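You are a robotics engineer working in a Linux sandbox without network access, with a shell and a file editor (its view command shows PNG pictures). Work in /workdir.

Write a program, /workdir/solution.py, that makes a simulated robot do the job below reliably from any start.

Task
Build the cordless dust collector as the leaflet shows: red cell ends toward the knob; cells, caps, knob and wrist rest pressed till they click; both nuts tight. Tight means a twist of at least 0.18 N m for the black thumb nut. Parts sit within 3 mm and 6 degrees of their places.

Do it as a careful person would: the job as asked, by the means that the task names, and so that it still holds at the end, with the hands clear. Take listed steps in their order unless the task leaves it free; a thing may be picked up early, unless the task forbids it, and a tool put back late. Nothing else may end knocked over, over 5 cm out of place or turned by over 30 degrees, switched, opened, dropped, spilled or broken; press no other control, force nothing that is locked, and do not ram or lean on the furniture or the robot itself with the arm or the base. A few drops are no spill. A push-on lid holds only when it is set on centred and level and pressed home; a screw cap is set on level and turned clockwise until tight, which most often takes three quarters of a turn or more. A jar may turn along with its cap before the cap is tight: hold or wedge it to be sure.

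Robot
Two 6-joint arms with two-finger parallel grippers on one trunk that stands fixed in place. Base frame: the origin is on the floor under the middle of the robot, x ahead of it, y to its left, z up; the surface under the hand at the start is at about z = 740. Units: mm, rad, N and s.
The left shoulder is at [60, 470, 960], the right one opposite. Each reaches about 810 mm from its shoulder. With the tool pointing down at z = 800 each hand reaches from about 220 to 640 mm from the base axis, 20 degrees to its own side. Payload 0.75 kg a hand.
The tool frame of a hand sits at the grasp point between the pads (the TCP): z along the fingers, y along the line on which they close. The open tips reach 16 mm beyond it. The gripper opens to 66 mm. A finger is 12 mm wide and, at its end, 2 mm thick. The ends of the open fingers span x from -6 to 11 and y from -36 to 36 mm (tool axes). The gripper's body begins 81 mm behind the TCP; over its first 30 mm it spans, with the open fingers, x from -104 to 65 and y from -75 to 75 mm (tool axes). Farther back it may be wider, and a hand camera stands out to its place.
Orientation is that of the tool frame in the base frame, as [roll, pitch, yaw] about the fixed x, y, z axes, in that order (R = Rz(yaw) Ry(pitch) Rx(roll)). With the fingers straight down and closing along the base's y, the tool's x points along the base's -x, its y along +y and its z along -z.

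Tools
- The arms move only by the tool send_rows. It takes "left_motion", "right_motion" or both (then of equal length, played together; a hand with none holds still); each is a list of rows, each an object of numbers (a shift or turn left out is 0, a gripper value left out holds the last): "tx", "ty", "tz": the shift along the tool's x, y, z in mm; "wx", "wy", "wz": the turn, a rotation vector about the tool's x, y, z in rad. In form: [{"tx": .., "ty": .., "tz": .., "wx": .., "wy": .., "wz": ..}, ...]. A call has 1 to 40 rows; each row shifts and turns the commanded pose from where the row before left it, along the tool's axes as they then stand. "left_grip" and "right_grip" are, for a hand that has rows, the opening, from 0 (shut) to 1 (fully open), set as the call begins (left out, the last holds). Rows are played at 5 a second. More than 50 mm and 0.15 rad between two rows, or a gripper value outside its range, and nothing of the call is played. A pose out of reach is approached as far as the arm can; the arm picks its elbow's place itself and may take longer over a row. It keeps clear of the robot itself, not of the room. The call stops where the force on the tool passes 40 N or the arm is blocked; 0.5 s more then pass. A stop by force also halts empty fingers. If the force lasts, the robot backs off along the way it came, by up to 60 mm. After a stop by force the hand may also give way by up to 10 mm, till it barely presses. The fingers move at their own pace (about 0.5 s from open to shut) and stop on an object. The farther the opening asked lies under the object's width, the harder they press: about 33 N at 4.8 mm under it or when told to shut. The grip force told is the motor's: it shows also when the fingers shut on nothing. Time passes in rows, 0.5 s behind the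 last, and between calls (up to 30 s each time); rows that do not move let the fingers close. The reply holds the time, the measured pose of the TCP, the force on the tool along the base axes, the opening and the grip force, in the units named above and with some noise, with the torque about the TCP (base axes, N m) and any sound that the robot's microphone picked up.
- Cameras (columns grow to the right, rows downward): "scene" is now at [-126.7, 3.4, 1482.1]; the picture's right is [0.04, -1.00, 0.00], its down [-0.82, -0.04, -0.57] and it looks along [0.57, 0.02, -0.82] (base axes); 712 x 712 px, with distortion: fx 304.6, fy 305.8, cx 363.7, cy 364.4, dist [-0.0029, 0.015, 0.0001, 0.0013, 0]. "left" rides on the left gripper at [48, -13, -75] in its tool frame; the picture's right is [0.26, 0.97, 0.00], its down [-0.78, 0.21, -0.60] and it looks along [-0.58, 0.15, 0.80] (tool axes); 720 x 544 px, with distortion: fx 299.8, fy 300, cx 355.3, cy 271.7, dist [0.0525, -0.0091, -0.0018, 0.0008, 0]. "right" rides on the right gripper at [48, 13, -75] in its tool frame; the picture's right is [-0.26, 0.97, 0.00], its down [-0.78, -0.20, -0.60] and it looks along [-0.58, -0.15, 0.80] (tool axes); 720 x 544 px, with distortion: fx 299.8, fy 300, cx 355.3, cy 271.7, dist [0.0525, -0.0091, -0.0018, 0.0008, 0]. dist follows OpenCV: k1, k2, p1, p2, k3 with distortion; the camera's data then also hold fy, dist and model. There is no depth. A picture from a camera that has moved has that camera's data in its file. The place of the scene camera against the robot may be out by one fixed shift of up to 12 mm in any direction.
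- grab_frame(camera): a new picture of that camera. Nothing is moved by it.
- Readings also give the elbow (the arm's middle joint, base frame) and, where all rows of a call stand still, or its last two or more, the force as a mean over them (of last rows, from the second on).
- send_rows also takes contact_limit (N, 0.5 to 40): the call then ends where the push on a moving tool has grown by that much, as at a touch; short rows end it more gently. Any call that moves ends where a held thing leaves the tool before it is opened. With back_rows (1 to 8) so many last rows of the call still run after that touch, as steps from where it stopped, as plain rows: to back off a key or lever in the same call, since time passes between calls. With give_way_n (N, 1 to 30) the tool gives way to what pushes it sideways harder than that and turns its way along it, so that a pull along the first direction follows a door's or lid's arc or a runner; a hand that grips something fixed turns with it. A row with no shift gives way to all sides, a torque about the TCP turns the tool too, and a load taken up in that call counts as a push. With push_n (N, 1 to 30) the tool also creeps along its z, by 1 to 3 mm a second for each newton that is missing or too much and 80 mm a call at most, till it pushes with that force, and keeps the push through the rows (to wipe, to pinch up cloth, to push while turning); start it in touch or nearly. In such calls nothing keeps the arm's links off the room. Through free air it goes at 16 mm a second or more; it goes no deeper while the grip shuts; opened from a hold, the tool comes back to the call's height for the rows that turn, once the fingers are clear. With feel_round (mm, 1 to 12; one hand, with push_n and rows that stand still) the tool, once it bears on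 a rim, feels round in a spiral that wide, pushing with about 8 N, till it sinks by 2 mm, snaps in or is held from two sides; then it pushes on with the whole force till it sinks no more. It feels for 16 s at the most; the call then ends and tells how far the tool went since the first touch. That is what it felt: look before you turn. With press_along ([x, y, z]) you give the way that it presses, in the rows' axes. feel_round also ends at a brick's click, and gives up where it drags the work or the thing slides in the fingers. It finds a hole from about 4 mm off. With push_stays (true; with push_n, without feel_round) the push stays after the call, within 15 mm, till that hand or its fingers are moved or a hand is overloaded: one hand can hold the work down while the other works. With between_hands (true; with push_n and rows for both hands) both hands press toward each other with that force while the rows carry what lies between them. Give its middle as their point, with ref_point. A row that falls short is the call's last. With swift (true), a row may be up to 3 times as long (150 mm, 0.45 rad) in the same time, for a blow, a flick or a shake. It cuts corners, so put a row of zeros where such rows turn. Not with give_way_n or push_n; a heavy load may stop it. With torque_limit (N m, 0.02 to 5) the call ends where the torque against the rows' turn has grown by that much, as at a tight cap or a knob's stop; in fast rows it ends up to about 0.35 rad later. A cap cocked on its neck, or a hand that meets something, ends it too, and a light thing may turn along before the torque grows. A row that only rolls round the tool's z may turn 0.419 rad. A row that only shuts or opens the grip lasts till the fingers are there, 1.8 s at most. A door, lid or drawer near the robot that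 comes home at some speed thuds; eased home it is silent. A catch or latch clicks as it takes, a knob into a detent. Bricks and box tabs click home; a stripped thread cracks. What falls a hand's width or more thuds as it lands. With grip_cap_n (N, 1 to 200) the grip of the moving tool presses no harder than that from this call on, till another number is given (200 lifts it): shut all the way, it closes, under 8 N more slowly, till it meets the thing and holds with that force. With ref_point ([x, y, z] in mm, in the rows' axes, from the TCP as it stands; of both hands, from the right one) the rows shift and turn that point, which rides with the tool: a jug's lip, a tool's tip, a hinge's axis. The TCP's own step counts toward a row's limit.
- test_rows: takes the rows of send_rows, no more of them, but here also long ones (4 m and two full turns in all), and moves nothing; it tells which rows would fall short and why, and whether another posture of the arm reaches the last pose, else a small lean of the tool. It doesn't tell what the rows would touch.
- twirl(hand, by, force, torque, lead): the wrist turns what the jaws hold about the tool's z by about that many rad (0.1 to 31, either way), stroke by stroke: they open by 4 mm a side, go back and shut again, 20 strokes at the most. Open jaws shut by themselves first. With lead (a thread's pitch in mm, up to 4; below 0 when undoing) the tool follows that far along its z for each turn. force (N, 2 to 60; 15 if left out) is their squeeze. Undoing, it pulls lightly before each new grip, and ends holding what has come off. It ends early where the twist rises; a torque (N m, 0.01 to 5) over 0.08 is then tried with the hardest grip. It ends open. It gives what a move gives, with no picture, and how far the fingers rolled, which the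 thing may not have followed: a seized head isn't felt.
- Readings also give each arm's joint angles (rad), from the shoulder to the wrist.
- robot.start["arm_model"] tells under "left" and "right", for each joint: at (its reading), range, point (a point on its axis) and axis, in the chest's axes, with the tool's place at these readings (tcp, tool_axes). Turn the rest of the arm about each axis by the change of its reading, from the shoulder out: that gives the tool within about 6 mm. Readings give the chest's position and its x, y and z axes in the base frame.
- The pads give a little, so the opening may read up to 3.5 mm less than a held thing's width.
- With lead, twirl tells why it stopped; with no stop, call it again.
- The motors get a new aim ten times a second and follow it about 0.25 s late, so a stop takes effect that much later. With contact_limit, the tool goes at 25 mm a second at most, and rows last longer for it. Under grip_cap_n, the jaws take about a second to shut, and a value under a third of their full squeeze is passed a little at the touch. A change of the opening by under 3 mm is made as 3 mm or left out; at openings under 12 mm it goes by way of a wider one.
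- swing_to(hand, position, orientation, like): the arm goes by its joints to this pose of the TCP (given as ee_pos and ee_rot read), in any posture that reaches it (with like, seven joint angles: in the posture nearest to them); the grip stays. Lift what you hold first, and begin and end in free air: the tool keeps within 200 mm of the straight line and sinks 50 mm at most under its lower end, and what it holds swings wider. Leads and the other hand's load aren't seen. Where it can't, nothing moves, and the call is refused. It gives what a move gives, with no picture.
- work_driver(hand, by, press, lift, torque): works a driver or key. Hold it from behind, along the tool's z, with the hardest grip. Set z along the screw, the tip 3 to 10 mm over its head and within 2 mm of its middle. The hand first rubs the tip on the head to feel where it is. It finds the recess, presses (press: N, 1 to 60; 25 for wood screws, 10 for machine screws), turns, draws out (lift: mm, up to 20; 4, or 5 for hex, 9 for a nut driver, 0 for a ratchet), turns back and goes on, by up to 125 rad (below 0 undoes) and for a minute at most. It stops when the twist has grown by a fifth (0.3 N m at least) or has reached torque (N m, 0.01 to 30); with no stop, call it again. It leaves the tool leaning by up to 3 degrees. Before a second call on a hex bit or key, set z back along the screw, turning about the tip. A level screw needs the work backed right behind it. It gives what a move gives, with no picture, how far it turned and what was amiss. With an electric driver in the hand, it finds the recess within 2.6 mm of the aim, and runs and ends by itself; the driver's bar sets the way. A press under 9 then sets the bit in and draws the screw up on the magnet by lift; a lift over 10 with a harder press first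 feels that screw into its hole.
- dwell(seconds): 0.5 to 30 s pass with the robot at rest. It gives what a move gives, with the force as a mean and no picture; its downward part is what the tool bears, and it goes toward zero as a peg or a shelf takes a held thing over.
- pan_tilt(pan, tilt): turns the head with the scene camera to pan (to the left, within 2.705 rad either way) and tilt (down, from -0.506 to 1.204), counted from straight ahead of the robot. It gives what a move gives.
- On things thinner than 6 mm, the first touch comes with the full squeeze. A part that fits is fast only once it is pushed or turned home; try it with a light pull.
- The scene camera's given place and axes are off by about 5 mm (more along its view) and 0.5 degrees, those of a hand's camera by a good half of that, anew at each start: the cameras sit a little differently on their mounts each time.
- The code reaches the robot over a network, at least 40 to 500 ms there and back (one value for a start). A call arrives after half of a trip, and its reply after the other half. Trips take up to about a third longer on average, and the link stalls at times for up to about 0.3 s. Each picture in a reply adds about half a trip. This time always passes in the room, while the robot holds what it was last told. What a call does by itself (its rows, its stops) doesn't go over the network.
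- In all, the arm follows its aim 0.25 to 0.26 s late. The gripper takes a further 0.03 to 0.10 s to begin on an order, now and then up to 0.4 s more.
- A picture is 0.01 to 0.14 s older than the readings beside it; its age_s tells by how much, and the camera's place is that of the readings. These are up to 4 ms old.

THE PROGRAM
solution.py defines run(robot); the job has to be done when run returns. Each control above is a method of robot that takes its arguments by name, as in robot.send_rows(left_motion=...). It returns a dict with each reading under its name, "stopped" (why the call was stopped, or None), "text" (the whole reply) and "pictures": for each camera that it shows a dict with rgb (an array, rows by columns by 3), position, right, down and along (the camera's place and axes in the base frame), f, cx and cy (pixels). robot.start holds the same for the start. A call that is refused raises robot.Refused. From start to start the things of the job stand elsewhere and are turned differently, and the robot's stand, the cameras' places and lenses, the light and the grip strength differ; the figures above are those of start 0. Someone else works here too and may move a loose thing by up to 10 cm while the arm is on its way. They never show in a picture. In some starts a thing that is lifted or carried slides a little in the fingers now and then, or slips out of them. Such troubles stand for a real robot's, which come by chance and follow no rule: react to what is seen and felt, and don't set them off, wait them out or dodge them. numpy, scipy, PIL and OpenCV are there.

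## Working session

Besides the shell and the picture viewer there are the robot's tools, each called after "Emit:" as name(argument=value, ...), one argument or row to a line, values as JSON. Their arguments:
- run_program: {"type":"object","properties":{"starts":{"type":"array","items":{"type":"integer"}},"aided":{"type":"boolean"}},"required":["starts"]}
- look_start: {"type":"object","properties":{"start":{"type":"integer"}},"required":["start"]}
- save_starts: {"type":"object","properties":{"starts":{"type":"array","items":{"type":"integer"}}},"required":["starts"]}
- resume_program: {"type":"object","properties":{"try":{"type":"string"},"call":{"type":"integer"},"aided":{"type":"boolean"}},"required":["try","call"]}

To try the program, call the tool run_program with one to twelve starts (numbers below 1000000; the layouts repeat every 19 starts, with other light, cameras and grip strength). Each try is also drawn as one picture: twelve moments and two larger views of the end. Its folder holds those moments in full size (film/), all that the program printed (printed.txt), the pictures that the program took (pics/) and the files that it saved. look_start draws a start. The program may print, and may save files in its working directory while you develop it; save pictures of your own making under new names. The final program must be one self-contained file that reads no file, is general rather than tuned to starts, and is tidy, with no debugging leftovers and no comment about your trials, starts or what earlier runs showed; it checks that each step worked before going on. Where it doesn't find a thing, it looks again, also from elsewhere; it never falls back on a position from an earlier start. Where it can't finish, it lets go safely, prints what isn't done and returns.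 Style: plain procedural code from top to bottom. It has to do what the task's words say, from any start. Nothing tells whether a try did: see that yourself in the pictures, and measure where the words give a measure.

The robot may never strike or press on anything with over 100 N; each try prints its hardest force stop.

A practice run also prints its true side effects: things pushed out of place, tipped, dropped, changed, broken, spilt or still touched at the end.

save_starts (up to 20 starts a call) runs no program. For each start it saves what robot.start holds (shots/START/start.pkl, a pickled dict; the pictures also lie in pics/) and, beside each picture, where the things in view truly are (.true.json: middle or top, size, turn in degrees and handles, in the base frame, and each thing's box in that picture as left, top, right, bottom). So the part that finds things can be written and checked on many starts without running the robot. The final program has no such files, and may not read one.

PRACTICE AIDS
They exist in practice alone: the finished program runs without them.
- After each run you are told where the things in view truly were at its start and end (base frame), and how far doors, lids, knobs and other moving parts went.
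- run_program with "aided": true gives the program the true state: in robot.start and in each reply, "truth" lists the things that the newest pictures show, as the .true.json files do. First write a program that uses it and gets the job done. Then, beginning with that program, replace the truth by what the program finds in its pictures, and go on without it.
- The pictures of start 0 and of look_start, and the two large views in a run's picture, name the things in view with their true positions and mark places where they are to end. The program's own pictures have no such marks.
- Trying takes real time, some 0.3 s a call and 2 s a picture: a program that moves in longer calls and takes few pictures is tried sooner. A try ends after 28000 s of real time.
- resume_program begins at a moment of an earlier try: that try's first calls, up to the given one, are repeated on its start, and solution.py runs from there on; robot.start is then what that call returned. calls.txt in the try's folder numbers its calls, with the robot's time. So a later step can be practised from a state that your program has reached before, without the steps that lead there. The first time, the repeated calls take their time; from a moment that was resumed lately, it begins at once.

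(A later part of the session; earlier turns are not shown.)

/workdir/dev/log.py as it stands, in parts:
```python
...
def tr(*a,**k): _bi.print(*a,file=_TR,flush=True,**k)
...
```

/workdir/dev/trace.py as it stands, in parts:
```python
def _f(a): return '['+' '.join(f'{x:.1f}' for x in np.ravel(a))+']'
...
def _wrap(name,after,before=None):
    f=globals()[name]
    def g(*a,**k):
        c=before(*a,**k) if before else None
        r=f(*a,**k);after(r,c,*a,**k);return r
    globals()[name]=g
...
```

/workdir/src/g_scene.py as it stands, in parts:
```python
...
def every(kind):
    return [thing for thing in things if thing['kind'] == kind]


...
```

```bash
cd /workdir; cat src/h_*.py src/j_*.py
```

```text
# ---------------------------------------------------------------- choosing grips, stopping places and the base's place

# Per kind: the width between the pads, the fingertips' height over the part's origin and how far they reach down
# beside it, the grip's sideways place, and the height over its seat at which the part first meets what takes it.
GRIPS = {'base': (26, 0, 23, 0, 0), 'rotor': (26, 9.5, 8.5, 0, 25), 'cap': (17.6, 2.5, 11.5, 0, 6.3), 'cell': (17.7, -6, 15, 0, 8),
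         'knob': (23.8, 3, 17, 0, 11), 'rest': (56, 22, 24, 0, 16), 'housing': (3.8, 49, 23, 40.4, 87),
         'filter': (5.7, 12.5, 11.5, 0, 27), 'grille': (8, 5, 12.5, 0, 15), 'nut': (25.8, 3.5, 10.5, 0, 12.5)}
ALONG = {'rest': (0, -35, 35), 'cell': (0, -15, 15)}
LEANS = np.radians([0, 8, -8, 15, -15, 21, -21, 27, -27, 32, 37, 42])
PAD = at(3.3, 0, 13.3)
BODY_CORNERS = [(x, y * side, z) for x, y, z in ((65, 36, -70), (35, 75, -78), (-30, 75, -78), (-104, 36, -81)) for side in (-1, 1)]
TRUNK_X, TRUNK_Z = 190, 885
TRAIL = 120.0
STEP = 0.07

SEATS = {'rotor': [at(*spot, 12) for spot in SHAFTS], 'cap': [at(*spot, 31) for spot in SHAFTS],
         'cell': [at(*spot, 12.5) for spot in BAYS], 'knob': [at(*SPINDLE, 1)], 'rest': [at(MIDDLE, CELL_ROW, 0)],
         'housing': [at(MIDDLE, MOTOR_ROW, 0)], 'filter': [at(MIDDLE, MOTOR_ROW, 45.5)],
         'grille': [at(MIDDLE, MOTOR_ROW, 72)], 'nut': [at(*spot, 74.3) for spot in STUDS]}
STOPS = dict.fromkeys(('rotor', 'cap', 'knob'), [at(x, y) for x, y in ((100, -5), (16, -8), (-52, -8), (-112, -2))])
STOPS.update(cell=[at(x, y, 8.8) for x, y in ((118, -8), (16, -14), (-52, -14))],
             nut=[at(126, 5), at(MIDDLE - 60, MOTOR_ROW, 74.4), at(MIDDLE + 60, MOTOR_ROW, 74.4)])


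def span(kind):
    """How wide the fingers open for a part."""
    return min(FULL_OPENING, max(20, GRIPS[kind][0] + (8 if kind == 'cell' else 11)))


def underside(opening):
    """Points all over what faces down on the gripper."""
    tip, root = np.array(FINGER_TIP), np.array([(-26, 6, -50), (20, 5, -32), (20, 24, -32), (-24, 24, -40)])
    steps = np.linspace(0, 1, 6)
    finger = [(1 - t) * (tip[i - 1] * s + tip[i] * (1 - s)) + t * (root[i - 1] * s + root[i] * (1 - s))
              for i in range(4) for s in steps[1:] for t in np.linspace(0, 1, 12)]
    finger += [(x, y, np.interp(x, (-28, 21, 32), (-48, -31, -48))) for x in range(-28, 33, 3) for y in range(6, 28, 3)]
    body = [(x, y, z) for low, high, half, z in ((-30, 35, 75, -78), (35, 65, 36, -70), (-104, -30, 36, -81))
            for x in np.linspace(low, high, (high - low) // 5 + 1) for y in np.linspace(-half, half, half * 2 // 5 + 1)]
    return np.vstack([finger_points(finger, opening, side) for side in (-1, 1)] + [body])


def grips_on(kind):
    """The ways to hold a part: a cost and the tool's pose in the part's axes each."""
    _, height, _, aside, _ = GRIPS[kind]
    for lean in LEANS:
        for along in ALONG.get(kind, [0]):
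            for across in {aside, -aside}:
                for heading in (0, PI) if kind == 'cell' else [0]:
                    tip = height + 4 * np.cos(lean) + 4.85 * abs(np.sin(lean))
                    yield (lean / 0.35) ** 2 + abs(along) / 35, stance(along, across, tip, heading, lean) @ inv(PAD)


def turns_of(kind):
    """The turns about the upright that make no difference to a part."""
    return np.arange(24) * PI / 12 if kind in ROUND + ('base',) else [0] if kind == 'cell' else [0, PI]


def obstacles(thing, opening=None):
    heights = relief([thing])
    return dict(points=underside(opening or span(thing['kind'])), near=cv2.dilate(heights, disc(2)), wide=cv2.dilate(heights, disc(8)))


def strain(hand, pose, lift):
    """How awkward it is for an arm to come down on a pose from above, and to press there without meeting the trunk."""
    cost = 0.0
    for height in (0, lift):
        q = readings_for(hand, at(z=height) @ pose)
        if q is None or q[2] < 0.45 or abs(q[5]) > 2.85:
            return np.inf
        cost = max(cost, (max(0, 0.85 - q[2]) / 0.25) ** 2 + (q[5] / 4) ** 2)
    corners = apply(pose, BODY_CORNERS)
    return cost + (np.minimum(TRUNK_X - corners[:, 0], TRUNK_Z - corners[:, 2]).max().clip(0, 20) / 5) ** 2


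def best_pose(hand, kind, place, grip, lift, around, shun=()):
    """The cheapest pose of the tool that has this grip on a part at some place, and its cost. Some holds are shunned."""
    best = (np.inf, None)
    for turn in turns_of(kind):
        hold = rz(turn) @ grip
        pose = place @ hold
        cost = strain(hand, pose, lift) + 8 * sum(abs(hold[:3, 1] @ other[:3, 1]) > 0.85 and apart(hold @ PAD, other @ PAD) < 8 for other in shun)
        if cost < best[0]:
            points = apply(pose, around['points'])
            near, wide = [np.sqrt(np.sum(around[margin][cells_of(points)] > points[:, 2])) for margin in ('near', 'wide')]
            cost += (min(25, 10 + 1.5 * near) if near else 0) + min(4, wide / 2)
        best = (cost, pose) if cost < best[0] else best
    return best


def way_to_move(thing, start, end, around, lift):
    """The cheapest way to take a part from one place to another in one grip."""
    kind, best = thing['kind'], dict(cost=np.inf)
    for hand in HANDS:
        if max(apart(place, at(*SHOULDER[hand])) for place in (start, end)) < 790:
            for cost, grip in grips_on(kind):
                if cost < best['cost']:
                    put, down = best_pose(hand, kind, end, grip, lift + 10, around)
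                    if cost + put < best['cost']:
                        take, up = best_pose(hand, kind, start, grip, 40, around, thing.get('shun', ()))
                        if cost + put + take < best['cost']:
                            best = dict(cost=cost + put + take, taking=take, thing=thing, hand=hand, grip=grip, up=up, down=down)
    return best


def stops_for(thing):
    """Free places on the base where a small part can be set down to be gripped anew."""
    base = every('base')[0]['pose']
    return [stop for stop in STOPS.get(thing['kind'], ()) if all(apart(base @ stop, other['pose']) > 62 for other in every(thing['kind']))]


def next_move(kind):
    """The move toward the hardest free seat of a kind: straight there, or to a stop. A part that lies on the base goes first."""
    base, mouth, options = every('base')[0]['pose'], GRIPS[kind][4], []
    started = [thing for thing in every(kind) if aboard(thing)][:1]
    parts = [(thing, obstacles(thing)) for thing in started or every(kind)]
    meant = [seat for seat in free_seats(kind) for thing in started if 'seat' in thing and apart(seat, thing['seat']) < 10]
    for seat in meant or free_seats(kind):
        ways = [dict(way_to_move(thing, thing['pose'], base @ seat, around, mouth), seat=seat, stop=None) for thing, around in parts]
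        for thing, around in parts:
            extra = 2.5 + 3 * thing.get('stops', 0)
            for stop in stops_for(thing):
                least = min(way['cost'] for way in ways)
                first = way_to_move(thing, thing['pose'], base @ stop, around, 10) if least > extra else dict(cost=np.inf)
                if first['cost'] + extra < least:
                    second = way_to_move(thing, base @ stop, base @ seat, around, mouth)
                    ways.append(dict(first, seat=seat, stop=stop, cost=first['cost'] + second['cost'] + extra))
        options.append(min(ways, key=lambda way: way['cost']))
    return (min if started else max)(options, key=lambda way: way['cost'])


def longest_stroke(place):
    """The hand, and its poses in the nut's axes, that turn a nut farthest clockwise in one grip."""
    best = (-np.inf, None, [])
    for hand in HANDS:
        for cost, grip in grips_on('nut'):
            stroke, before = [], None
            for turn in np.arange(0, 4 * PI, STEP):
                hold = at(z=1.5) @ rz(-turn) @ grip @ at(x=PAD[0, 3])
                q = readings_for(hand, place @ hold) if strain(hand, place @ hold, 30) < 2.5 else None
                stroke = [] if q is None else [hold] if before is None or np.max(abs(q - before)) > 0.5 else stroke + [hold]
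                best = max(best, (len(stroke) / (1 + cost), hand, stroke), key=lambda option: option[0])
                before = q
    if len(best[2]) < 10:
        raise Trouble('the nut is out of reach')
    return best[1:]


def level(pose):
    """A pose's place and direction on the table, as complex numbers."""
    return complex(*pose[:2, 3]), np.exp(1j * yaw_of(pose))


def reach_cost(hand, kind, spots, directions):
    """A quick guess at how hard it is to hold a part at these places and directions."""
    leans = np.radians(np.arange(-26, 43, 4))[:, None]
    way = (spots - complex(*SHOULDER[hand][:2])) / directions
    way = abs(way) if kind in ROUND + ('base',) else abs(way.real) + 1j * (abs(way.imag) - GRIPS[kind][3])
    stretch = np.maximum(0, abs(way - 200 * np.sin(leans)) - (545 if kind == 'housing' else 562))
    return ((leans / 0.35) ** 2 + (stretch / 14) ** 2).min(0)


def seats_cost(kinds, middles, directions):
    """How hard the free seats of some kinds are to serve, straight or by a stop, with the base at each of these places."""
    def reaching(kind, place):
        return np.array([reach_cost(hand, kind, middles + directions * level(place)[0], directions) for hand in HANDS])

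    cost = np.zeros(len(middles))
    for kind in kinds:
        takes = np.array([[np.median([reach_cost(hand, kind, *level(thing['pose'])) for thing in every(kind)] or 0)] for hand in HANDS])
        stops = [reaching(kind, stop) for stop in STOPS.get(kind, ())]
        for seat in free_seats(kind):
            puts = reaching(kind, seat)
            ways = [(takes + stop).min(0) + (stop + puts).min(0) + 2 for stop in stops]
            cost += np.min([(takes + puts).min(0)] + ways, 0) ** 1.5 / 2
            cost += 4 * np.sqrt(puts.min(0)) if kind == 'nut' else 0
            cost += (np.maximum(0, TRUNK_X + 80 - (middles + directions * level(seat)[0]).real) / 15) ** 2 if kind in CLICKING else 0
    return cost


def best_drag(kinds, later):
    """How to drag the base over free table to bring seats into reach: the gain, the motor to hold, its shift, the turn.

    The base trails and turns behind the point that is pulled.
    """
    base = every('base')[0]
    taken = covered([corners_of(thing) for thing in things if thing is not base], 0) | room['strange'] & (MAP_X > room['edge'] + 200)
    space = distance_from(taken) - distance_from(~taken)
    rim = np.r_[np.add.outer(np.linspace(-145, 145, 20), [-90j, 90j]).ravel(), np.add.outer(np.linspace(-90j, 90j, 13), [-145, 145]).ravel()]
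    middle, direction = level(base['pose'])
    motor, x, y = np.mgrid[0:3, -150:61:10, -150:151:10].reshape(3, -1)
    shift, lever = x + 1j * y, np.array([complex(*spot) for spot in SHAFTS])[motor]
    held, turn, free = middle + direction * lever, np.zeros(len(motor)), np.ones(len(motor), bool)
    for share in np.linspace(0, 1, 7):
        if share:
            turn += (np.conj(directions * lever) * shift).imag / 6 / (TRAIL ** 2 + abs(lever) ** 2)
        directions = direction * np.exp(1j * turn)
        middles = held + share * shift - directions * lever
        outline_then = middles[:, None] + directions[:, None] * rim
        gap, brink = space[cells_of(np.dstack([outline_then.real, outline_then.imag]))].min(1), outline_then.real.min(1)
        if not share:
            least_gap, least_brink = min(12, gap[0] - 2), min(room['edge'] + 8, brink[0] - 2)
        free &= (gap >= least_gap) & (brink >= least_brink)
    effort = np.min([np.maximum(*[reach_cost(hand, 'base', spots, 1) for spots in (held, held + shift)]) for hand in HANDS], 0)
    afterwards = seats_cost(later, middles, directions)
    cost = seats_cost(kinds, middles, directions) + np.minimum(afterwards, afterwards[free].min() + 4)
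    total = np.where(free, cost + abs(shift) / 100 + effort / 2, np.inf)
    i = total.argmin()
    return cost[abs(shift).argmin()] - total[i], motor[i], shift[i], turn[i]
# ---------------------------------------------------------------- the job

BELOW = ('rotor', 'cap', 'cell', 'knob', 'rest')
ABOVE = ('housing', 'filter', 'grille', 'nut')


def arrange(robot, kinds, later):
    """Drag the base to where the hands reach its seats well."""
    for _ in range(3):
        gain, motor, shift, turn = best_drag(kinds, later)
        if gain < (2 if abs(shift) > 20 else 8):
            break
        drag_base(robot, motor, shift, turn)


def advance(robot, kind, insist):
    """Bring a loose part of some kind a step nearer to its seat."""
    if not every(kind):
        raise Trouble(f'no {kind} was found')
    way = next_move(kind)
    if way['cost'] == np.inf and free_seats('housing'):
        arrange(robot, [kind], ())
        way = next_move(kind)
    if way['cost'] == np.inf:
        raise Trouble(f'the {kind} is out of reach')
    shun = way['thing'].get('shun')
    if kind == 'cell' and shun and (way['taking'] > 26 or len(shun) > 3):
        draw_out(robot, way['thing'])
    elif take(robot, way, insist):
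        put(robot, way)


def install(robot, kind):
    """Fill one seat with a part of some kind."""
    free = len(free_seats(kind))
    if len(every(kind)) < free:
        search(robot, kind)
    for turn in range(10):
        threaded = [thing for thing in every(kind) if thing.get('threaded')]
        if threaded:
            tighten(robot, threaded[0])
        else:
            advance(robot, kind, insist=turn % 3 == 2)
        if len(free_seats(kind)) < free:
            return
    raise Trouble(f'the {kind} cannot be brought to its place')


def free_hands(robot):
    """Put back what is still held, note where what slipped out may have fallen, and take the open hands away."""
    for hand, arm in arms.items():
        thing = arm['holding']
        if thing is not None:
            fingers(robot, hand)
        if holds(hand):
            goal = arm['origin'] @ inv(arm['hold'])
            goal = arm['gripped'] if readings_for(hand, goal) is None else goal
            travel(robot, hand, at(z=25) @ goal)
            set_down(robot, hand, goal)
        elif thing is not None:
            last = tool(hand) @ arm['hold']
            thing['pose'] = arm['origin'] if apart(last, arm['origin']) < 15 else lying(thing['kind'], *last[:2, 3], yaw_of(last))
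            arm['holding'] = None
            lose(thing)
        if not arm['parked']:
            fingers(robot, hand, max(arm['opening'] + 8, 20))
            park(robot, hand)


def persist(robot, step, *arguments):
    """Do a step; after each trouble clear up, look where the base is, and begin the step again."""
    for attempt in range(12):
        try:
            if attempt:
                free_hands(robot)
                if step in (arrange, install):
                    survey_base(robot)
            return step(robot, *arguments)
        except (Trouble, robot.Refused) as trouble:
            reason = str(trouble)
            print(f'Trying again: {reason}.')
    raise Trouble(reason)


def build(robot):
    persist(robot, get_ready)
    for kinds, later in ((BELOW, ABOVE), (ABOVE, ())):
        persist(robot, arrange, kinds, later)
        for kind in kinds:
            while free_seats(kind):
                persist(robot, install, kind)


def run(robot):
    try:
        build(robot)
        print('The dust collector is built.')
    except Trouble as trouble:
        undone = [kind for kind in SEATS if not every('base') or free_seats(kind)]
        print(f'Gave up: {trouble}. Not fitted: {", ".join(undone)}.')
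    try:
        persist(robot, free_hands)
    except Trouble as trouble:
        print(f'The hands are not clear: {trouble}.')
```

```bash
cd /workdir; cat src/i_*.py
```

```text
# ---------------------------------------------------------------- taking, carrying and seating parts

HOVER = 45.0

# At this height over its seat a part is in what guides it.
FAR_ENOUGH = {'cap': 3.8, 'cell': 5.5, 'housing': 16, 'filter': 8, 'nut': 10}

# The growth in twist that tells that a nut has come down, and the reading at which it is tight; the joints' own friction
# makes up some 0.15 N m of a reading.
MEETING_TWIST, FULL_TWIST = 0.22, 0.48


def grasp(robot, hand, kind, pose):
    """From above, go down beside a part and shut the fingers on it."""
    arm = arms[hand]
    width, _, depth = GRIPS[kind][:3]
    above = at(z=depth + 4) @ pose
    glide(robot, hand, above, 15, opening=span(kind))
    settle(robot, hand, above, 1.5, 3)
    trim = arm['trim']
    for _ in range(6):
        before = height_over(hand, pose)
        glide(robot, hand, at(z=0 if before < 13 else before - 10) @ pose, 6, free=before < 13)
        if not 1.8 < height_over(hand, pose) < max(5, before - 1.5):
            break
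    if height_over(hand, pose) > 3:
        arm['trim'] = trim
        glide(robot, hand, at(z=10) @ above, 15, free=False)
        raise Trouble(f'the fingers did not get down beside the {kind}')
    fingers(robot, hand, 0)
    if not max(width - 4, width / 3) < arm['opening'] < width + 2:
        raise Trouble(f'the fingers did not shut on the {kind}')


def let_go(robot, hand, kind):
    fingers(robot, hand)
    fingers(robot, hand, span(kind))
    arms[hand]['holding'] = None
    rise(robot, hand, tool(hand)[2, 3] + HOVER)


def holds(hand):
    arm = arms[hand]
    return arm['holding'] is not None and arm['opening'] > GRIPS[arm['holding']['kind']][0] / 3


def see_held(view, hand):
    """Update how a part sits in the fingers, where it may have slid or pivoted."""
    arm = arms[hand]
    thing, pad = arm['holding'], tool(hand) @ PAD
    axes = inv(arm['hold']) @ PAD
    doubt = [0.7, 0.7, 0.7, 0.004, 0.025, 0.008]
    found = fit(view, thing, tool(hand) @ arm['hold'], doubt, axes=axes)
    steps, turns = np.arange(-12, 12.1, 1.5), np.arange(-5, 6) * 0.04
    for shifts, least in (([0], 0), (steps[2:-2], 0.7)):
        if found['share'] < 0.65:
            poses = [at(z=z) @ pad @ at(x) @ ry(turn) @ inv(axes) for x in shifts for z in steps for turn in turns]
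            slid = fit(view, thing, scan(view, thing, poses, 1.5), np.multiply(doubt, 2), axes=axes)
            found = slid if slid['share'] > max(least, found['share'] + 0.12) else found
    if found['share'] < 0.35 or not holds(hand):
        raise Trouble(f'the {thing["kind"]} is not in the fingers as it should be')
    thing['pose'] = found['pose']
    arm['hold'] = inv(tool(hand)) @ found['pose']


def cramped(view, cell):
    """The holds on a cell for which the picture shows something standing in the fingers' way."""
    grey = cv2.GaussianBlur(view['smooth'].mean(2), (0, 0), 1)
    sharp = np.hypot(*np.gradient(grey)) / (grey + 30) * (view['mask'] == 0)
    beside, place = np.mgrid[-7:8, 12:19, -5:2:3].reshape(3, -1).T, upright(cell['pose'], cell['pose'][2, 3])
    clutter = np.array([max(np.percentile(sample(sharp, pixels(view, apply(place @ at(along), beside * [1, side, 1]))[None]), 85)
                            for side in (-1, 1)) for along in ALONG['cell']])
    return [at(along) @ inv(PAD) for along, much in zip(ALONG['cell'], clutter) if much > max(0.04, clutter.min() + 0.018)]


def hover(robot, hand, thing, pose):
    """Go with open fingers over the pose in which a part is to be taken, and see where it is."""
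    points = apply(pose, underside(FULL_OPENING))
    clear = np.max(cv2.dilate(relief([thing]), disc(6))[cells_of(points)] - points[:, 2]) + 8
    travel(robot, hand, at(z=np.clip(clear, HOVER, 110)) @ pose, opening=FULL_OPENING)
    view = look(robot, hand)
    if not notice(view, thing, 18):
        thing['shun'].append(inv(thing['pose']) @ pose)
        raise lose(thing)
    for other in things:
        if other['kind'] in SMALL and not other.get('seen') and apart(other['pose'], thing['pose']) < 100:
            notice(view, other, 12)
    if thing['kind'] == 'cell' and not thing['shun'] and not aboard(thing):
        thing['shun'] += cramped(view, thing)


def take(robot, way, insist):
    """Go to a loose part, look at it, and lift it; or tell that what is seen calls for another plan."""
    hand, thing, pose = way['hand'], way['thing'], way['up']
    arm, kind, shun = arms[hand], thing['kind'], thing.setdefault('shun', [])
    for _ in range(2):
        hover(robot, hand, thing, pose)
        cost, pose = best_pose(hand, kind, thing['pose'], way['grip'], 40, obstacles(thing), shun)
        if pose is None or cost > way['taking'] + 3 and not insist:
            return False
        if abs(readings_for(hand, pose) - arm['q'])[3:].max() < 0.6:
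            break
    else:
        travel(robot, hand, at(z=HOVER) @ pose)
    shun.append(inv(thing['pose']) @ pose)
    grasp(robot, hand, kind, pose)
    aside = (inv(tool(hand)) @ pose)[1, 3]
    arm.update(holding=thing, origin=thing['pose'], gripped=tool(hand), hold=at(y=-aside) @ inv(tool(hand)) @ thing['pose'])
    glide(robot, hand, at(z=25) @ tool(hand), 8)
    see_held(look(robot, hand), hand)
    shun.clear()
    return True


def draw_out(robot, cell):
    """Straddle the top of a cell that lies against something, and draw it sideways into the open."""
    place, around = upright(cell['pose'], cell['pose'][2, 3]), obstacles(cell, 12)
    beside = np.mgrid[-30:31:5, 10:36:3, 0:1].reshape(3, -1).T
    side = min((-1, 1), key=lambda side: around['near'][cells_of(apply(place, beside * [1, side, 1]))].mean())
    ways = []
    for hand in HANDS:
        for cost, grip in grips_on('cell'):
            effort, pose = best_pose(hand, 'cell', place, rx(-0.35 * side) @ at(z=12.5) @ grip, 40, around)
            ways.append((3 * cost + effort, hand, pose))
    _, hand, pose = min(ways, key=lambda way: way[0])
    if pose is None:
        raise Trouble('the cell is out of reach')
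    hover(robot, hand, cell, pose)
    pose, away = at(*(cell['pose'] - place)[:3, 3]) @ pose, side * place[:3, 1]
    glide(robot, hand, at(z=10) @ pose, 10, opening=12)
    settle(robot, hand, at(z=7) @ pose, 1, 3)
    glide(robot, hand, at(z=-1) @ pose, 3, free=False)
    first = tool(hand)
    follow(robot, hand, [pressing(hand, at(*step * away) @ pose, step / 12 * away - [0, 0, 3]) for step in range(0, 19, 2)], free=False)
    cell['pose'] = at(*(tool(hand) - first)[:2, 3]) @ cell['pose']
    cell['shun'].clear()
    fingers(robot, hand)
    rise(robot, hand, tool(hand)[2, 3] + HOVER)


def aim_at(robot, hand, seat, loaded=False):
    """Look at the base and, unless it is under load, at the held part; gives the tool's pose that puts the part on a seat."""
    arm, view = arms[hand], look(robot, hand)
    kind = arm['holding']['kind']
    if not loaded:
        see_held(view, hand)
    notice_base(view)
    place = every('base')[0]['pose'] @ seat
    turn = yaw_of(inv(place) @ tool(hand) @ arm['hold'])
    return place @ rz(turn if kind in ROUND else PI * np.round(turn / PI)) @ inv(arm['hold'])


def lower(robot, hand, goal):
    """Go down in stages, so as not to press hard where the part sticks."""
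    before = np.inf
    while 1 < height_over(hand, goal) < before - 2:
        before = height_over(hand, goal)
        glide(robot, hand, at(z=max(before - 12, 0)) @ goal, 4, free=False)


def work_in(robot, hand, seat, goal, reach):
    """From just above a seat, feel within some reach for the way in; gives the tool's pose with the part seated, or None."""
    arm = arms[hand]
    kind = arm['holding']['kind']
    mouth = GRIPS[kind][4]
    glide(robot, hand, at(z=mouth - 2) @ goal, 2.5, free=False)
    push(robot, hand, at(z=mouth - 2) @ goal, 5)
    if height_over(hand, goal) > mouth - 2.5 and not arm['clicked']:
        play(robot, hand, [arm['aim']] * 3, push_n=8, feel_round=reach, press_along=(-tool(hand)[2, :3]).tolist())
        goal = goal if arm['clicked'] else aim_at(robot, hand, seat, loaded=True)
    for turn in (0, 0.04, 0.06):
        if arm['clicked'] or height_over(hand, goal) > mouth - 2.5 or apart(tool(hand), goal) > (10 if kind in SMALL else 16):
            break
        if turn:
            sway(robot, hand, at(z=height_over(hand, goal) - 2) @ goal, turn)
        lower(robot, hand, goal)
        if height_over(hand, goal) < FAR_ENOUGH.get(kind, 3):
            return goal
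    return goal if arm['clicked'] else None


def enter(robot, hand, seat):
    """Bring the held part over a seat and into it; gives the tool's pose with the part seated."""
    kind = arms[hand]['holding']['kind']
    mouth = GRIPS[kind][4]
    for attempt in range(5):
        goal = aim_at(robot, hand, seat)
        glide(robot, hand, at(z=mouth + 4) @ goal, 5)
        if attempt == 0:
            goal = aim_at(robot, hand, seat)
        settle(robot, hand, at(z=mouth + 3) @ goal, 0.6, 3)
        seated = work_in(robot, hand, seat, goal, 3 + attempt % 3) if apart(tool(hand), goal) < 6 else None
        if seated is not None:
            return seated
        glide(robot, hand, at(z=mouth + 10) @ goal, 5, free=False)
        rise(robot, hand, 0)
    raise Trouble(f'the {kind} does not go in')


def press(robot, hand, goal):
    """Push harder and harder until there is a click."""
    for force in (10, 18, 26, 32):
        if not arms[hand]['clicked']:
            push(robot, hand, goal, force)


def poke(robot, hand, thing):
    """Press on the middle of a part's top with the shut fingertips."""
    tips = apply(tool(hand), np.multiply(FINGER_TIP, [1, 0, 1]))
    tip = np.average(tips, 0, np.exp(tips[:, 2].min() - tips[:, 2]))
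    goal = at(*(np.r_[thing['pose'][:2, 3], corners_of(thing)[:, 2].max()] - tip)) @ tool(hand)
    glide(robot, hand, at(z=10) @ goal, 8, opening=0)
    settle(robot, hand, at(z=7) @ goal, 1, 3)
    glide(robot, hand, at(z=-1) @ goal, 3, free=False)
    press(robot, hand, goal)
    rise(robot, hand, goal[2, 3] + 30)
    fingers(robot, hand, FULL_OPENING)


def set_down(robot, hand, goal):
    """Leave the held part on a flat place."""
    arm = arms[hand]
    thing = arm['holding']
    glide(robot, hand, at(z=6) @ goal, 8)
    settle(robot, hand, at(z=5) @ goal, 1.5, 2)
    glide(robot, hand, at(z=-1.5) @ goal, 2.5, free=False)
    thing['pose'] = at(z=-height_over(hand, goal)) @ tool(hand) @ arm['hold']
    let_go(robot, hand, thing['kind'])


def off_seat(robot, hand, thing, seat):
    """Look how far a part that stands free is from its seat; infinite if it does not show there."""
    view = look(robot, hand)
    notice_base(view)
    place = every('base')[0]['pose'] @ seat
    found = fit(view, thing, place, [2, 2, 3, 0.03, 0.03, 0.05])
    if found['share'] < 0.55:
        return np.inf
    thing['pose'] = found['pose']
    return max(apart(place, found['pose']), np.max(abs(corners_of(thing) - corners_of(dict(thing, pose=place)))[:, 2]))


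def sits_well(robot, hand, thing, seat):
    """Look whether a part is on its seat; if it does not seem so, from other sides too."""
    for roll in (0.8, -0.8):
        if off_seat(robot, hand, thing, seat) < 2.6:
            return True
        pose = gaze(hand, (every('base')[0]['pose'] @ seat)[:3, 3], 130, roll)
        if pose is not None:
            travel(robot, hand, pose, opening=FULL_OPENING)
    return off_seat(robot, hand, thing, seat) < 2.6


def put(robot, way):
    """Carry the held part to its stop or its seat, and leave it there."""
    hand, thing, seat = way['hand'], way['thing'], way['seat']
    arm, kind, base = arms[hand], thing['kind'], every('base')[0]
    thing['seat'] = seat
    if way['stop'] is not None:
        travel(robot, hand, at(z=25) @ way['down'])
        set_down(robot, hand, aim_at(robot, hand, way['stop']))
        thing['stops'] = thing.get('stops', 0) + 1
        return
    travel(robot, hand, at(z=GRIPS[kind][4] + 14) @ way['down'])
    arm['clicked'] = False
    goal = enter(robot, hand, seat)
    thing['pose'] = tool(hand) @ arm['hold']
    seat = seat @ rz(yaw_of(inv(base['pose'] @ seat) @ thing['pose']) if kind in ROUND else 0)
    if kind in CLICKING:
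        press(robot, hand, goal)
    else:
        push(robot, hand, goal, 4)
    let_go(robot, hand, kind)
    if kind == 'nut':
        thing['threaded'] = True
        return
    for _ in range(2):
        if kind in CLICKING and not arm['clicked'] and off_seat(robot, hand, thing, seat) < 8:
            poke(robot, hand, thing)
    if not (arm['clicked'] if kind in CLICKING else sits_well(robot, hand, thing, seat)):
        raise Trouble(f'the {kind} is not home')
    build_in(thing, seat)


def turn_nut(robot, hand, poses, gently):
    """Turn the held nut through some poses of the tool; tells whether the twist ended that.

    Gently, it goes a little at a time until the wrist reads the full twist, and so is not turned back by a stop.
    """
    path = [pressing(hand, pose, [0, 0, -6]) for pose in poses]
    if not gently:
        return bool(follow(robot, hand, path, free=False, torque_limit=MEETING_TWIST)['stopped'])
    twists = []
    for q in path[:22]:
        twists.append(follow(robot, hand, [q], free=False)[hand + '_ft_torque'][2])
        if len(twists) > 1 and np.mean(twists[-2:]) > FULL_TWIST or norm((tool(hand) - poses[len(twists) - 1])[:2, 3]) > 8:
            break
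    return len(twists) > 1 and np.mean(sorted(twists)[-2:]) > FULL_TWIST - 0.06


def tighten(robot, nut):
    """Run a nut down its stud stroke by stroke, looking how far it has come, and tighten it."""
    base, seat = every('base')[0], nut['seat']
    hand, stroke = longest_stroke(upright(base['pose'], TABLE + PLATE) @ seat)
    height = np.clip((inv(base['pose'] @ seat) @ nut['pose'])[2, 3], 0, 8)
    travel(robot, hand, at(z=height + 22) @ base['pose'] @ seat @ stroke[0], opening=44)
    total, met = 0.0, False
    while total < 70:
        view = look(robot, hand)
        notice_base(view)
        found = fit(view, nut, base['pose'] @ seat @ at(z=height), [0.5, 0.5, 3, 0.01, 0.01, 0.01])
        if found['share'] < 0.4:
            nut['threaded'] = total > 0
            raise Trouble('the nut does not show on its stud')
        nut['pose'], height = found['pose'], (inv(base['pose'] @ seat) @ found['pose'])[2, 3]
        place, gently = upright(base['pose'] @ seat, found['pose'][2, 3]), met and height < 2.5
        grasp(robot, hand, 'nut', place @ stroke[0])
        first = tool(hand)
        poses = [at(z=-i * STEP / (2 * PI)) @ place @ hold for i, hold in enumerate(stroke)]
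        met = turn_nut(robot, hand, poses[1:] if height < 2.5 else poses[2::2], gently)
        turned = (0.3 - yaw_of(tool(hand) @ inv(first))) % (2 * PI) - 0.3
        total, height = total + max(turned, 1), height - turned / (2 * PI)
        fingers(robot, hand, 44)
        rise(robot, hand, tool(hand)[2, 3] + 20)
        if gently and met:
            build_in(nut, seat)
            return
        back = [at(z=22) @ place @ hold for hold in stroke[:int(max(turned, 0) / STEP) + 1][::-2] + stroke[:1]]
        follow(robot, hand, [raised(hand, pose, 0) for pose in back], free=False)
        swing(robot, hand, arms[hand]['q'])
    raise Trouble('the nut does not get tight')


def drag_base(robot, motor, shift, turn):
    """Hold a motor, or the hub of the rotor on it, and draw the base over the table."""
    base = every('base')[0]
    hub = at(*SHAFTS[motor], 2 if any(apart(seat, at(*SHAFTS[motor])) < 10 for seat in free_seats('rotor')) else 21.5)
    start, around = base['pose'] @ hub, obstacles(dict(kind='base'))
    move = at(shift.real, shift.imag) @ start @ rz(turn) @ inv(start)
    ways = []
    for hand in HANDS:
        for cost, grip in grips_on('base'):
            take, pose = best_pose(hand, 'base', start, grip, 40, around, base.setdefault('shun', []))
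            if pose is not None:
                ways.append((cost + take + strain(hand, move @ pose, 30), hand, pose))
    if not ways:
        raise Trouble('the base is out of reach')
    _, hand, pose = min(ways, key=lambda way: way[0])
    travel(robot, hand, at(z=HOVER) @ pose, opening=FULL_OPENING)
    notice_base(look(robot, hand))
    pose = base['pose'] @ hub @ inv(start) @ pose
    base['shun'].append(inv(base['pose'] @ hub) @ pose)
    grasp(robot, hand, 'base', pose)
    base['shun'].clear()
    first, goal = tool(hand), at(z=0.5) @ move @ pose
    glide(robot, hand, goal, 10, free=False)
    lag = (goal - tool(hand))[:2, 3].clip(-25, 25)
    glide(robot, hand, at(*lag) @ goal, 10, free=False)
    move_base(at(*(tool(hand) - first)[:2, 3]) @ base['pose'] @ hub @ rz(turn) @ inv(hub))
    let_go(robot, hand, 'base')
    notice_base(look(robot, hand), 25)
```

```bash
cd /workdir; cat dev/trace.py dev/main.py dev/state.py dev/log.py dev/mk.sh dev/build.py dev/p26.sh; cat dev/drop.py
```

```text
def _f(a): return '['+' '.join(f'{x:.1f}' for x in np.ravel(a))+']'
def _d(a,b): return _f(vector_of(inv(a)@b)*[1,1,1,57.3,57.3,57.3])
GOAL={}
def _wrap(name,after,before=None):
    f=globals()[name]
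    def g(*a,**k):
        c=before(*a,**k) if before else None
        r=f(*a,**k);after(r,c,*a,**k);return r
    globals()[name]=g
def _best(): F=LOG[-1]['fits'];return max([f for f in F if f['kind']==F[-1]['kind']],key=share_of)
def _lastfit(): f=_best();return f"{f['share']:.2f}/{f['count']}"
def _nm(r,c,kind): tr(f"PLAN {kind} cost {r['cost']:.1f}",*([r['hand'],'lean',round(np.degrees(np.arccos(-r['up'][2,2]))),'along',round((r['grip']@PAD)[0,3]),_f(r['thing']['pose'][:2,3]),'->','stop' if r['stop'] is not None else '',_f(r['seat'][:2,3]),'call',_SPY[0].n,'t',_SPY[0].last['clock']] if 'hand' in r else []))
_wrap('next_move',_nm)
_wrap('best_drag',lambda r,c,*a:tr('DRAG?',np.round(r[0],1),r[1],r[2],np.degrees(r[3]).round(1)))
_wrap('drag_base',lambda r,c,robot,m,sh,t:tr(' dragged',_f((every('base')[0]['pose']@at(*SHAFTS[m])-c@at(*SHAFTS[m]))[:2,3]),np.degrees(wrap(yaw_of(every('base')[0]['pose'])-yaw_of(c))).round(1)),lambda *a:every('base')[0]['pose'])
_wrap('notice',lambda r,c,v,t,reach,fallen=False:reach>12 and (fallen or not r or _best()['share']<.75 or apart(c,t['pose'])>8) and tr(' confirm' if fallen else ' notice',_SPY[0].n,t['kind'],r,_lastfit(),_f(c[:3,3]),_f(t['pose'][:3,3]-c[:3,3]),'tilt',np.degrees(np.arccos(min(1,t['pose'][2,2]))).round()),lambda v,t,reach,fallen=False:t['pose'])
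_wrap('cramped',lambda r,c,v,t:r and tr(' cramped',[round((h@PAD)[0,3]) for h in r]))
_wrap('take',lambda r,c,*a,**k:r or tr(' replan'))
_wrap('grasp',lambda r,c,robot,h,k,p:(abs(err(h,p)[:3]).max()>1.5 or k not in ('rotor','cap')) and tr(' grasp',robot.n,_f(err(h,p)),arms[h]['opening']))
def _big(a,b,t,r): v=abs(vector_of(inv(a)@b));return v[:3].max()>t or v[3:].max()>np.radians(r)
def _sh(r,c,v,h):
    if _best()['share']<.65 or _big(c,arms[h]['hold'],2,2): tr('  held',_lastfit(),_d(c,arms[h]['hold']))
_wrap('see_held',_sh,lambda v,h:arms[h]['hold'])
def _nb(r,c,v,reach=0):
    if _best()['share']<.6 or _big(c,every('base')[0]['pose'],2,.7): tr('  base',_lastfit(),_d(c,every('base')[0]['pose']))
_wrap('notice_base',_nb,lambda v,reach=0:every('base')[0]['pose'])
def _aa(r,c,robot,h,seat,loaded=False): GOAL[h]=r;e=err(h,r);e[2]<4 and tr('  at',_f(e))
_wrap('aim_at',_aa)
_wrap('push',lambda r,c,robot,h,g,f,**k:tr(f'  push {f}',robot.n,_f(c),'->',_f(err(h,GOAL.get(h,g))[:3]),'F',_f(arms[h]['force'])),lambda robot,h,g,f,**k:err(h,GOAL.get(h,g))[:3])
_KEYS=('stops so far','clock','left_','right_','left j','right j','chest','head')
def _pl(r,c,robot,h,*a,**k):
    t=[l for l in r['text'].split('\n') if l.strip() and not l.startswith(_KEYS)]
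    if t: tr('  TEXT',robot.n,' | '.join(t).replace('; the commanded pose is now the measured one','').replace('it sank and bears again, or is held from two sides','sank').replace('tool went since the first touch','').replace('stopped in row','row')[:330])
_wrap('play',_pl)
_wrap('sway',lambda r,c,robot,h,g,t:tr(f'  sway {t}',robot.n,_f(c),'->',_f(err(h,GOAL.get(h,g))),'F',_f(arms[h]['force'])),lambda robot,h,g,t:err(h,GOAL.get(h,g))[:3])
_wrap('off_seat',lambda r,c,robot,h,t,seat:tr('  off_seat',robot.n,t['kind'],round(r,1),_lastfit(),_d(every('base')[0]['pose']@seat,LOG[-1]['fits'][-1]['pose']),'clicked' if arms[h]['clicked'] else ''))
_wrap('poke',lambda r,c,robot,h,t:tr('  poked',robot.n,arms[h]['clicked']))
_wrap('longest_stroke',lambda r,c,p:tr('STROKE',r[0],round(np.degrees(np.arccos(-r[1][0][2,2]))),len(r[1])*.07))
def _fo(r,c,robot,h,poses,gently):
    n=[t for t in every('nut') if t.get('threaded')][0];b=every('base')[0]['pose']
    tq=[round(k['reply'][h+'_ft_torque'][2],2) for k in CALLS if k['n']>c[1]]
    tr('  stroke',robot.n,f"h {(inv(b@n['seat'])@n['pose'])[2,3]:.1f}",_lastfit(),f"turned {(.3-yaw_of(tool(h)@inv(c[0])))%(2*PI)-.3:.2f}",r,'tq',*tq,'moved',_f((tool(h)@at(z=13.3)-c[0]@at(z=13.3))[:3,3]),'base',_f(np.r_[b[:2,3],np.degrees(yaw_of(b))]))
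_wrap('turn_nut',_fo,lambda robot,h,*a,**k:(tool(h),robot.n))
_wrap('find_missing',lambda r,c,v,kinds:len(things)>c and tr('FOUND',v['hand'],*[t['kind']+_f(t['pose'][:3,3]) for t in things[c:]]),lambda v,k:len(things))
_wrap('learn_arms',lambda r,c,*a:tr('CALIB',len(r),_f(np.sqrt((r**2).mean(0)))))
_wrap('trace_base',lambda r,c,v:tr('TRACED',_d(c,every('base')[0]['pose'])),lambda v:every('base')[0]['pose'])
import traceback as _tb
_run,_persist,_get_ready,_arrange=run,persist,get_ready,arrange
def persist(robot,step,*a):
    r=_persist(robot,step,*a);checkpoint(robot,robot.n);tr('CP',robot.n,step.__name__,*a[:1]);return r
def get_ready(robot):
    if 'STATE' in globals(): resume(robot)
    else: _get_ready(robot)
def arrange(robot,kinds,later):
    if not EXTRA.get(kinds): _arrange(robot,kinds,later)
    EXTRA[kinds]=True
def run(robot):
    robot=Spy(robot);t0=_tm.process_time()
    try: _run(robot)
    except Exception: print('CRASH',_tb.format_exc()[-900:])
    finally: dump();tr('cpu',_tm.process_time()-t0)
import base64 as _b64, zlib as _zl
def checkpoint(robot,name):
    _pk.dump(dict(n=robot.n,arms=arms,things=things,room=room,extra=EXTRA),open(f'cp_{name}.pkl','wb'))
EXTRA={}
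def resume(robot):
    d=_pk.loads(_zl.decompress(_b64.b64decode(STATE)));arms.update(d['arms']);things[:]=d['things'];room.update(d['room']);room.setdefault('misses',[]);EXTRA.update(d['extra']);robot.n=d['n'];remerge();[a.setdefault('clicked',False) for a in arms.values()]
def err(hand,goal):
    t=tool(hand);return np.r_[t[:3,3]-goal[:3,3],np.degrees(Rotation.from_matrix(t[:3,:3]@goal[:3,:3].T).as_rotvec())]
def remerge():
    SHAPES['base']=base_shape()
    if not every('base'): return
    b=every('base')[0];parts=b.pop('parts',[])
    for k,s in parts: build_in(dict(kind=k),s)
import pickle as _pk, time as _tm, copy as _cp
np.set_printoptions(suppress=True,linewidth=170,precision=2)
LOG=[];CALLS=[]
import builtins as _bi
_TR=open('trace.txt','w')
def tr(*a,**k): _bi.print(*a,file=_TR,flush=True,**k)
def print(*a): tr('##',_SPY[0].n,*a);_bi.print(_SPY[0].n,*a)
_SPY=[]
class Spy:
    def __init__(s,r): s.r=r;s.start=r.start;s.Refused=r.Refused;s.n=0;s.last=r.start;s.truth=r.start.get('truth');_SPY.append(s)
    def __getattr__(s,k):
        f=getattr(s.r,k)
        def g(**a):
            s.n+=1;r=f(**a)
            if r.get('truth'): s.truth=r['truth']
            if 'clock' in r: s.last=r
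            CALLS.append(dict(n=s.n,name=k,args={a_:b for a_,b in a.items() if not a_.endswith('motion')},reply={a_:b for a_,b in r.items() if a_!='pictures'}))
            if k!='send_rows' and (r.get('stopped') or 'heard' in r.get('text','')): tr('  STOP',s.n,k,r.get('stopped'),[l for l in r['text'].split('\n') if 'heard' in l])
            return r
        return g
_look=look
def look(robot,camera):
    v=_look(robot,camera)
    LOG.append(dict(n=robot.n,cam=camera,misses=_cp.deepcopy(room['misses']),view={k:x for k,x in v.items() if k not in('smooth','rgb','mask')},arms=_cp.deepcopy(arms),things=_cp.deepcopy(things),truth=robot.truth,fits=[]))
    return v
_fit=fit
def fit(view,thing,pose,*a,**k):
    r=_fit(view,thing,pose,*a,**k)
    if LOG: LOG[-1]['fits'].append(dict(i=[j for j,t in enumerate(things) if t is thing],kind=thing['kind'],prior=pose,**r))
    return r
def dump(**k): _pk.dump(dict(log=LOG,calls=CALLS,plays=PLAYS,room=room,**k),open('log.pkl','wb'))
_play=play
PLAYS=[]
def play(robot,hand,aims,opening=None,**o):
    q0=arms[hand]['q'].copy();r=_play(robot,hand,aims,opening,**o)
    PLAYS.append(dict(n=robot.n,hand=hand,q0=q0,aims=[joints_for(hand,a) for a in aims],q=arms[hand]['q'].copy(),force=arms[hand]['force'],stopped=r['stopped'],trim=arms[hand]['trim'],clock=r['clock'],text=r['text']))
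    return r
cd /workdir; python3 dev/build.py dev/log.py dev/state.py dev/trace.py "$@" dev/main.py; python3 -m py_compile solution.py && echo built
import glob,sys,base64,zlib
def core(): return '\n\n\n'.join(open(f).read().strip() for f in sorted(glob.glob('/workdir/src/?_*.py')))+'\n'
if __name__=='__main__':
    s=core()
    for f in sys.argv[1:]:
        if f.endswith('.pkl'): s+='\nSTATE='+repr(base64.b64encode(zlib.compress(open(f,'rb').read())))
        else: s+='\n'+open(f).read()
    open('/workdir/solution.py','w').write(s.rstrip()+'\n')
cd /workdir/dev; (python3 t26.py 0 1 2 3 4 5 6 7 8 9 > /tmp/a.txt 2>&1 &  python3 t26.py 10 11 12 13 14 15 16 17 18 > /tmp/b.txt 2>&1; wait); cat /tmp/a.txt /tmp/b.txt
# dev only: let parts go in mid-carry on some starts, to test the recovery
DROPSTARTS=[23.0, 12.8, 117.9]
_NAMES={'rotor':'fan rotor','cap':'rotor cap','cell':'battery cell','knob':'speed knob','rest':'wrist rest','housing':'fan housing','filter':'pleated filter','grille':'collector grille','nut':'black thumb nut'}
TODROP=[];_rng=np.random.default_rng(0);_follow,_install,_tighten,_run2=follow,install,tighten,run
def follow(robot,hand,path,opening=None,free=True,**o):
    t=arms[hand]['holding']
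    if t is not None and t['kind'] in TODROP and len(path)>8 and free and tool(hand)[2,3]>870 and not EXTRA.get('dropped'):
        TODROP.remove(t['kind']);k=int(_rng.uniform(.15,.85)*(len(path)-4))+1;EXTRA['dropped']=1
        _follow(robot,hand,path[:k]);h=arms[hand]['holding'];arms[hand]['holding']=None
        _follow(robot,hand,path[k:k+3],GRIPS[t['kind']][0]+12);fingers(robot,hand,0);arms[hand]['holding']=h
        tr('DROPPED',robot.n,t['kind'],_f((tool(hand)@arms[hand]['hold'])[:3,3]));raise Trouble('let go on purpose')
    return _follow(robot,hand,path,opening,free,**o)
def install(robot,kind):
    if EXTRA.get('dropped'):
        EXTRA['dropped']+=1
        if EXTRA['dropped']==2:
            look(robot,'scene');tr('TRUTH',*[f"{_f(t['centre'])} tilt {t['tilt']} yaw {t['yaw']}" for t in robot.truth or [] if t['name']==_NAMES[kind]])
        if EXTRA['dropped']>4:
            tr('SKIPPED',kind);EXTRA['dropped']=0;every('base')[0].setdefault('parts',[]).append((kind,free_seats(kind)[0]));return
    _install(robot,kind)
    if EXTRA.get('dropped'): tr('RECOVERED',kind)
    EXTRA['dropped']=0
def tighten(robot,nut):
    if EXTRA.get('dropping'): build_in(nut,nut['seat'])
    else: _tighten(robot,nut)
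def run(robot):
    global _rng
    key=round(robot.start['left_ee_pos'][0]+robot.start['right_ee_pos'][1],1)
    if key in DROPSTARTS:
        EXTRA['dropping']=True;_rng=np.random.default_rng(DROPSTARTS.index(key));TODROP.extend(['rotor','rotor','cap','cap','cell','cell','knob','rest','housing','filter','grille','nut','nut'])
    _run2(robot)
```

```bash
cd /workdir; python3 - <<'E'
p='dev/trace.py';s=open(p).read()
s=s.replace("import traceback as _tb","_wrap('draw_out',lambda r,c,robot,t:tr(' DREW',robot.n,_f(c[:3,3]),'->',_f(t['pose'][:3,3])),lambda robot,t:t['pose'])\n_wrap('search',lambda r,c,robot,k:tr(' SEARCHED',robot.n,k,[_f(t['pose'][:3,3]) for t in every(k)]))\nimport traceback as _tb")
open(p,'w').write(s)
E
time bash dev/p26.sh
```

```text
0 yaw-88 [m1 -90,0 7d g14] rot r8> l0 r21 r8 cap r0> l8 r21 r8 cel r21 r8 r0 kno r0 res r8 hou l0 fil l0 gri l0 nut r8> l0<l0:5.7> r-8<r0:5.7> 3s
1 yaw-6 [m1 -40,-60 9d g12] rot r15 r8 r0 cap r15 r8 r0 cel r0 r0 r0 kno r-15(17) res r0 [m2 0,70 10d g2] hou l0 fil l0 gri l0 nut r8> l15<l15:2.2> r0<l0:5.7> 2s
2 yaw-174 [m2 -20,-70 6d g145] rot r21 r8 r0 cap r21 r8 r0 cel r8> l0 r-27 r8 kno r0 res r-21 [m1 10,60 7d g6] hou l0 fil l0 gri l0 nut r8> l15<l15:2.1> r0<l0:5.7> 2s
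3 yaw5 [m2 -20,-90 -11d g14] rot r15 r8 r27 cap r15 r8 r0 cel r0 r0 r0 kno r8 res r0 hou l0 fil l0 gri l0 nut r21<l15:2.0> r0<l0:5.7> 2s
4 yaw-169 [m2 -10,-70 7d g13] rot r15 r15 r21 cap r15 r0 r0 cel r27 r8 r0 kno r0 res r8 [m2 -30,110 -19d g808] hou l-15 fil l-21 gri l-21 nut r27<r32:1.5> r0<l0:5.7> 1s
5 yaw7 [m2 -40,-90 -8d g79] rot r0> l8 r21 r32 cap r32 r21 r15 cel r-15 r0 r0 kno r-27(4) res r0 hou l0 fil l0 gri l0 nut r15> l15<l15:2.2> r8<l0:5.7> 3s
6 yaw-86 [m2 -80,-10 -14d g49] [m0 -60,0 12d g11] rot r8> l0 r15> l0 r42(4) cap r8> l0 r8> l0 r27 cel l32 r-27 r8 kno r0 res r21 hou l0 fil l0 gri l0 nut r27(5)> l0<l0:5.7> r15<l0:5.7> 5s
7 yaw-89 [m1 -60,0 4d g6] rot r15 r0 r8 cap r15 r0 r0 cel r0 r0 r0 kno r0 res r0 hou l15 fil l-15 gri l-15 nut r27<l0:5.7> r0<r0:5.7> 1s
8 yaw-163 [m1 -40,-50 -10d g19] rot r27 r15 r27 cap l27 r15 r8 cel l-21 r8(5)> l8 r8(5)> l8 kno r-8> l0 res l21 hou l0 fil l0 gri l0 nut r8> l15<l15:2.2> r0<r0:5.7> 3s
9 yaw-175 [m2 -10,-50 5d g11] [m0 -10,-30 -7d g3] rot r8 r0 r21 cap r8 r0 r0 cel r-27 r15 r0 kno r0 res r15 [m2 0,120 -20d g233] hou l15 fil l15 gri l-15 nut r27<r32:1.7> r8<r0:5.7> 1s
10 yaw-1 [m1 -40,-90 12d g32] rot r21 r8 r32 cap r21 r8 r0 cel r8 r0 r0 kno r27 res r0 [m1 -10,100 -7d g149] hou l0 fil l8 gri l-8 nut r15(5)> l27<l27:1.3> r8<l0:5.7> 2s
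11 yaw91 [m1 -50,0 -3d g54] rot r21 r15 r21 cap r21 r8 r8 cel r8(5)> l15 r-21 r8 kno r8(6)> l15 res r15 hou l0 fil l0 gri l0 nut r32<l0:5.7> r0<r0:5.7> 2s
12 yaw4 [m2 -10,-40 -5d g3] rot r15 r0 r21 cap r15 r0 r0 cel r0 r0 r0 kno r8 res r0 hou l8 fil l-15 gri l-15 nut r21<r21:1.5> r0<l0:5.7> 1s
13 yaw-90 [m1 -110,0 8d g21] rot r0> l0 r27 r15 cap r0> l0 r27 r15 cel r32 r15 r0 kno r0 res r15 hou l0 fil l0 gri l0 nut r15> l0<l0:5.7> r8<r0:5.7> 4s
14 yaw-91 [m1 -80,0 5d g7] rot r27 r15 r0 cap r27 r15 r0 cel r15 r0 r0 kno r0 res r0 hou l0 fil l0 gri l0 nut r0> l8<l0:5.7> r0<r0:5.7> 2s
15 yaw-90 [m1 -90,10 8d g5] rot r8 r0 r0 cap r8 r0 r0 cel r0 r0 r0 kno r0 res r0 hou l8 fil l8 gri l8 nut r21<l0:5.7> r0<r0:5.7> 1s
16 yaw-93 [m1 -110,0 7d g10] rot r15 r0 r0 cap r15 r0 r0 cel r8 r0 r0 kno r0 res r0 hou l0 fil l0 gri l0 nut r27<l0:5.7> r0<r0:5.7> 1s
17 yaw-24 [m0 -90,-80 27d g121] rot r27 r15 r21 cap r27 r15 r8 cel r-8 r0 r0 kno r21 res r0 hou l0 fil l0 gri l0 nut r8> l0<l0:5.7> r8<l0:5.7> 2s
18 yaw90 [m1 -70,0 -4d g14] rot r8 r21 r27 cap r8 r0 r0 cel r-21 r0 r0 kno r8> l0 res r8 hou l0 fil l8 gri l8 nut r15<l0:5.7> r0<r0:5.7> 2s
real	0m24.900s
user	0m41.976s
sys	0m0.600s
```

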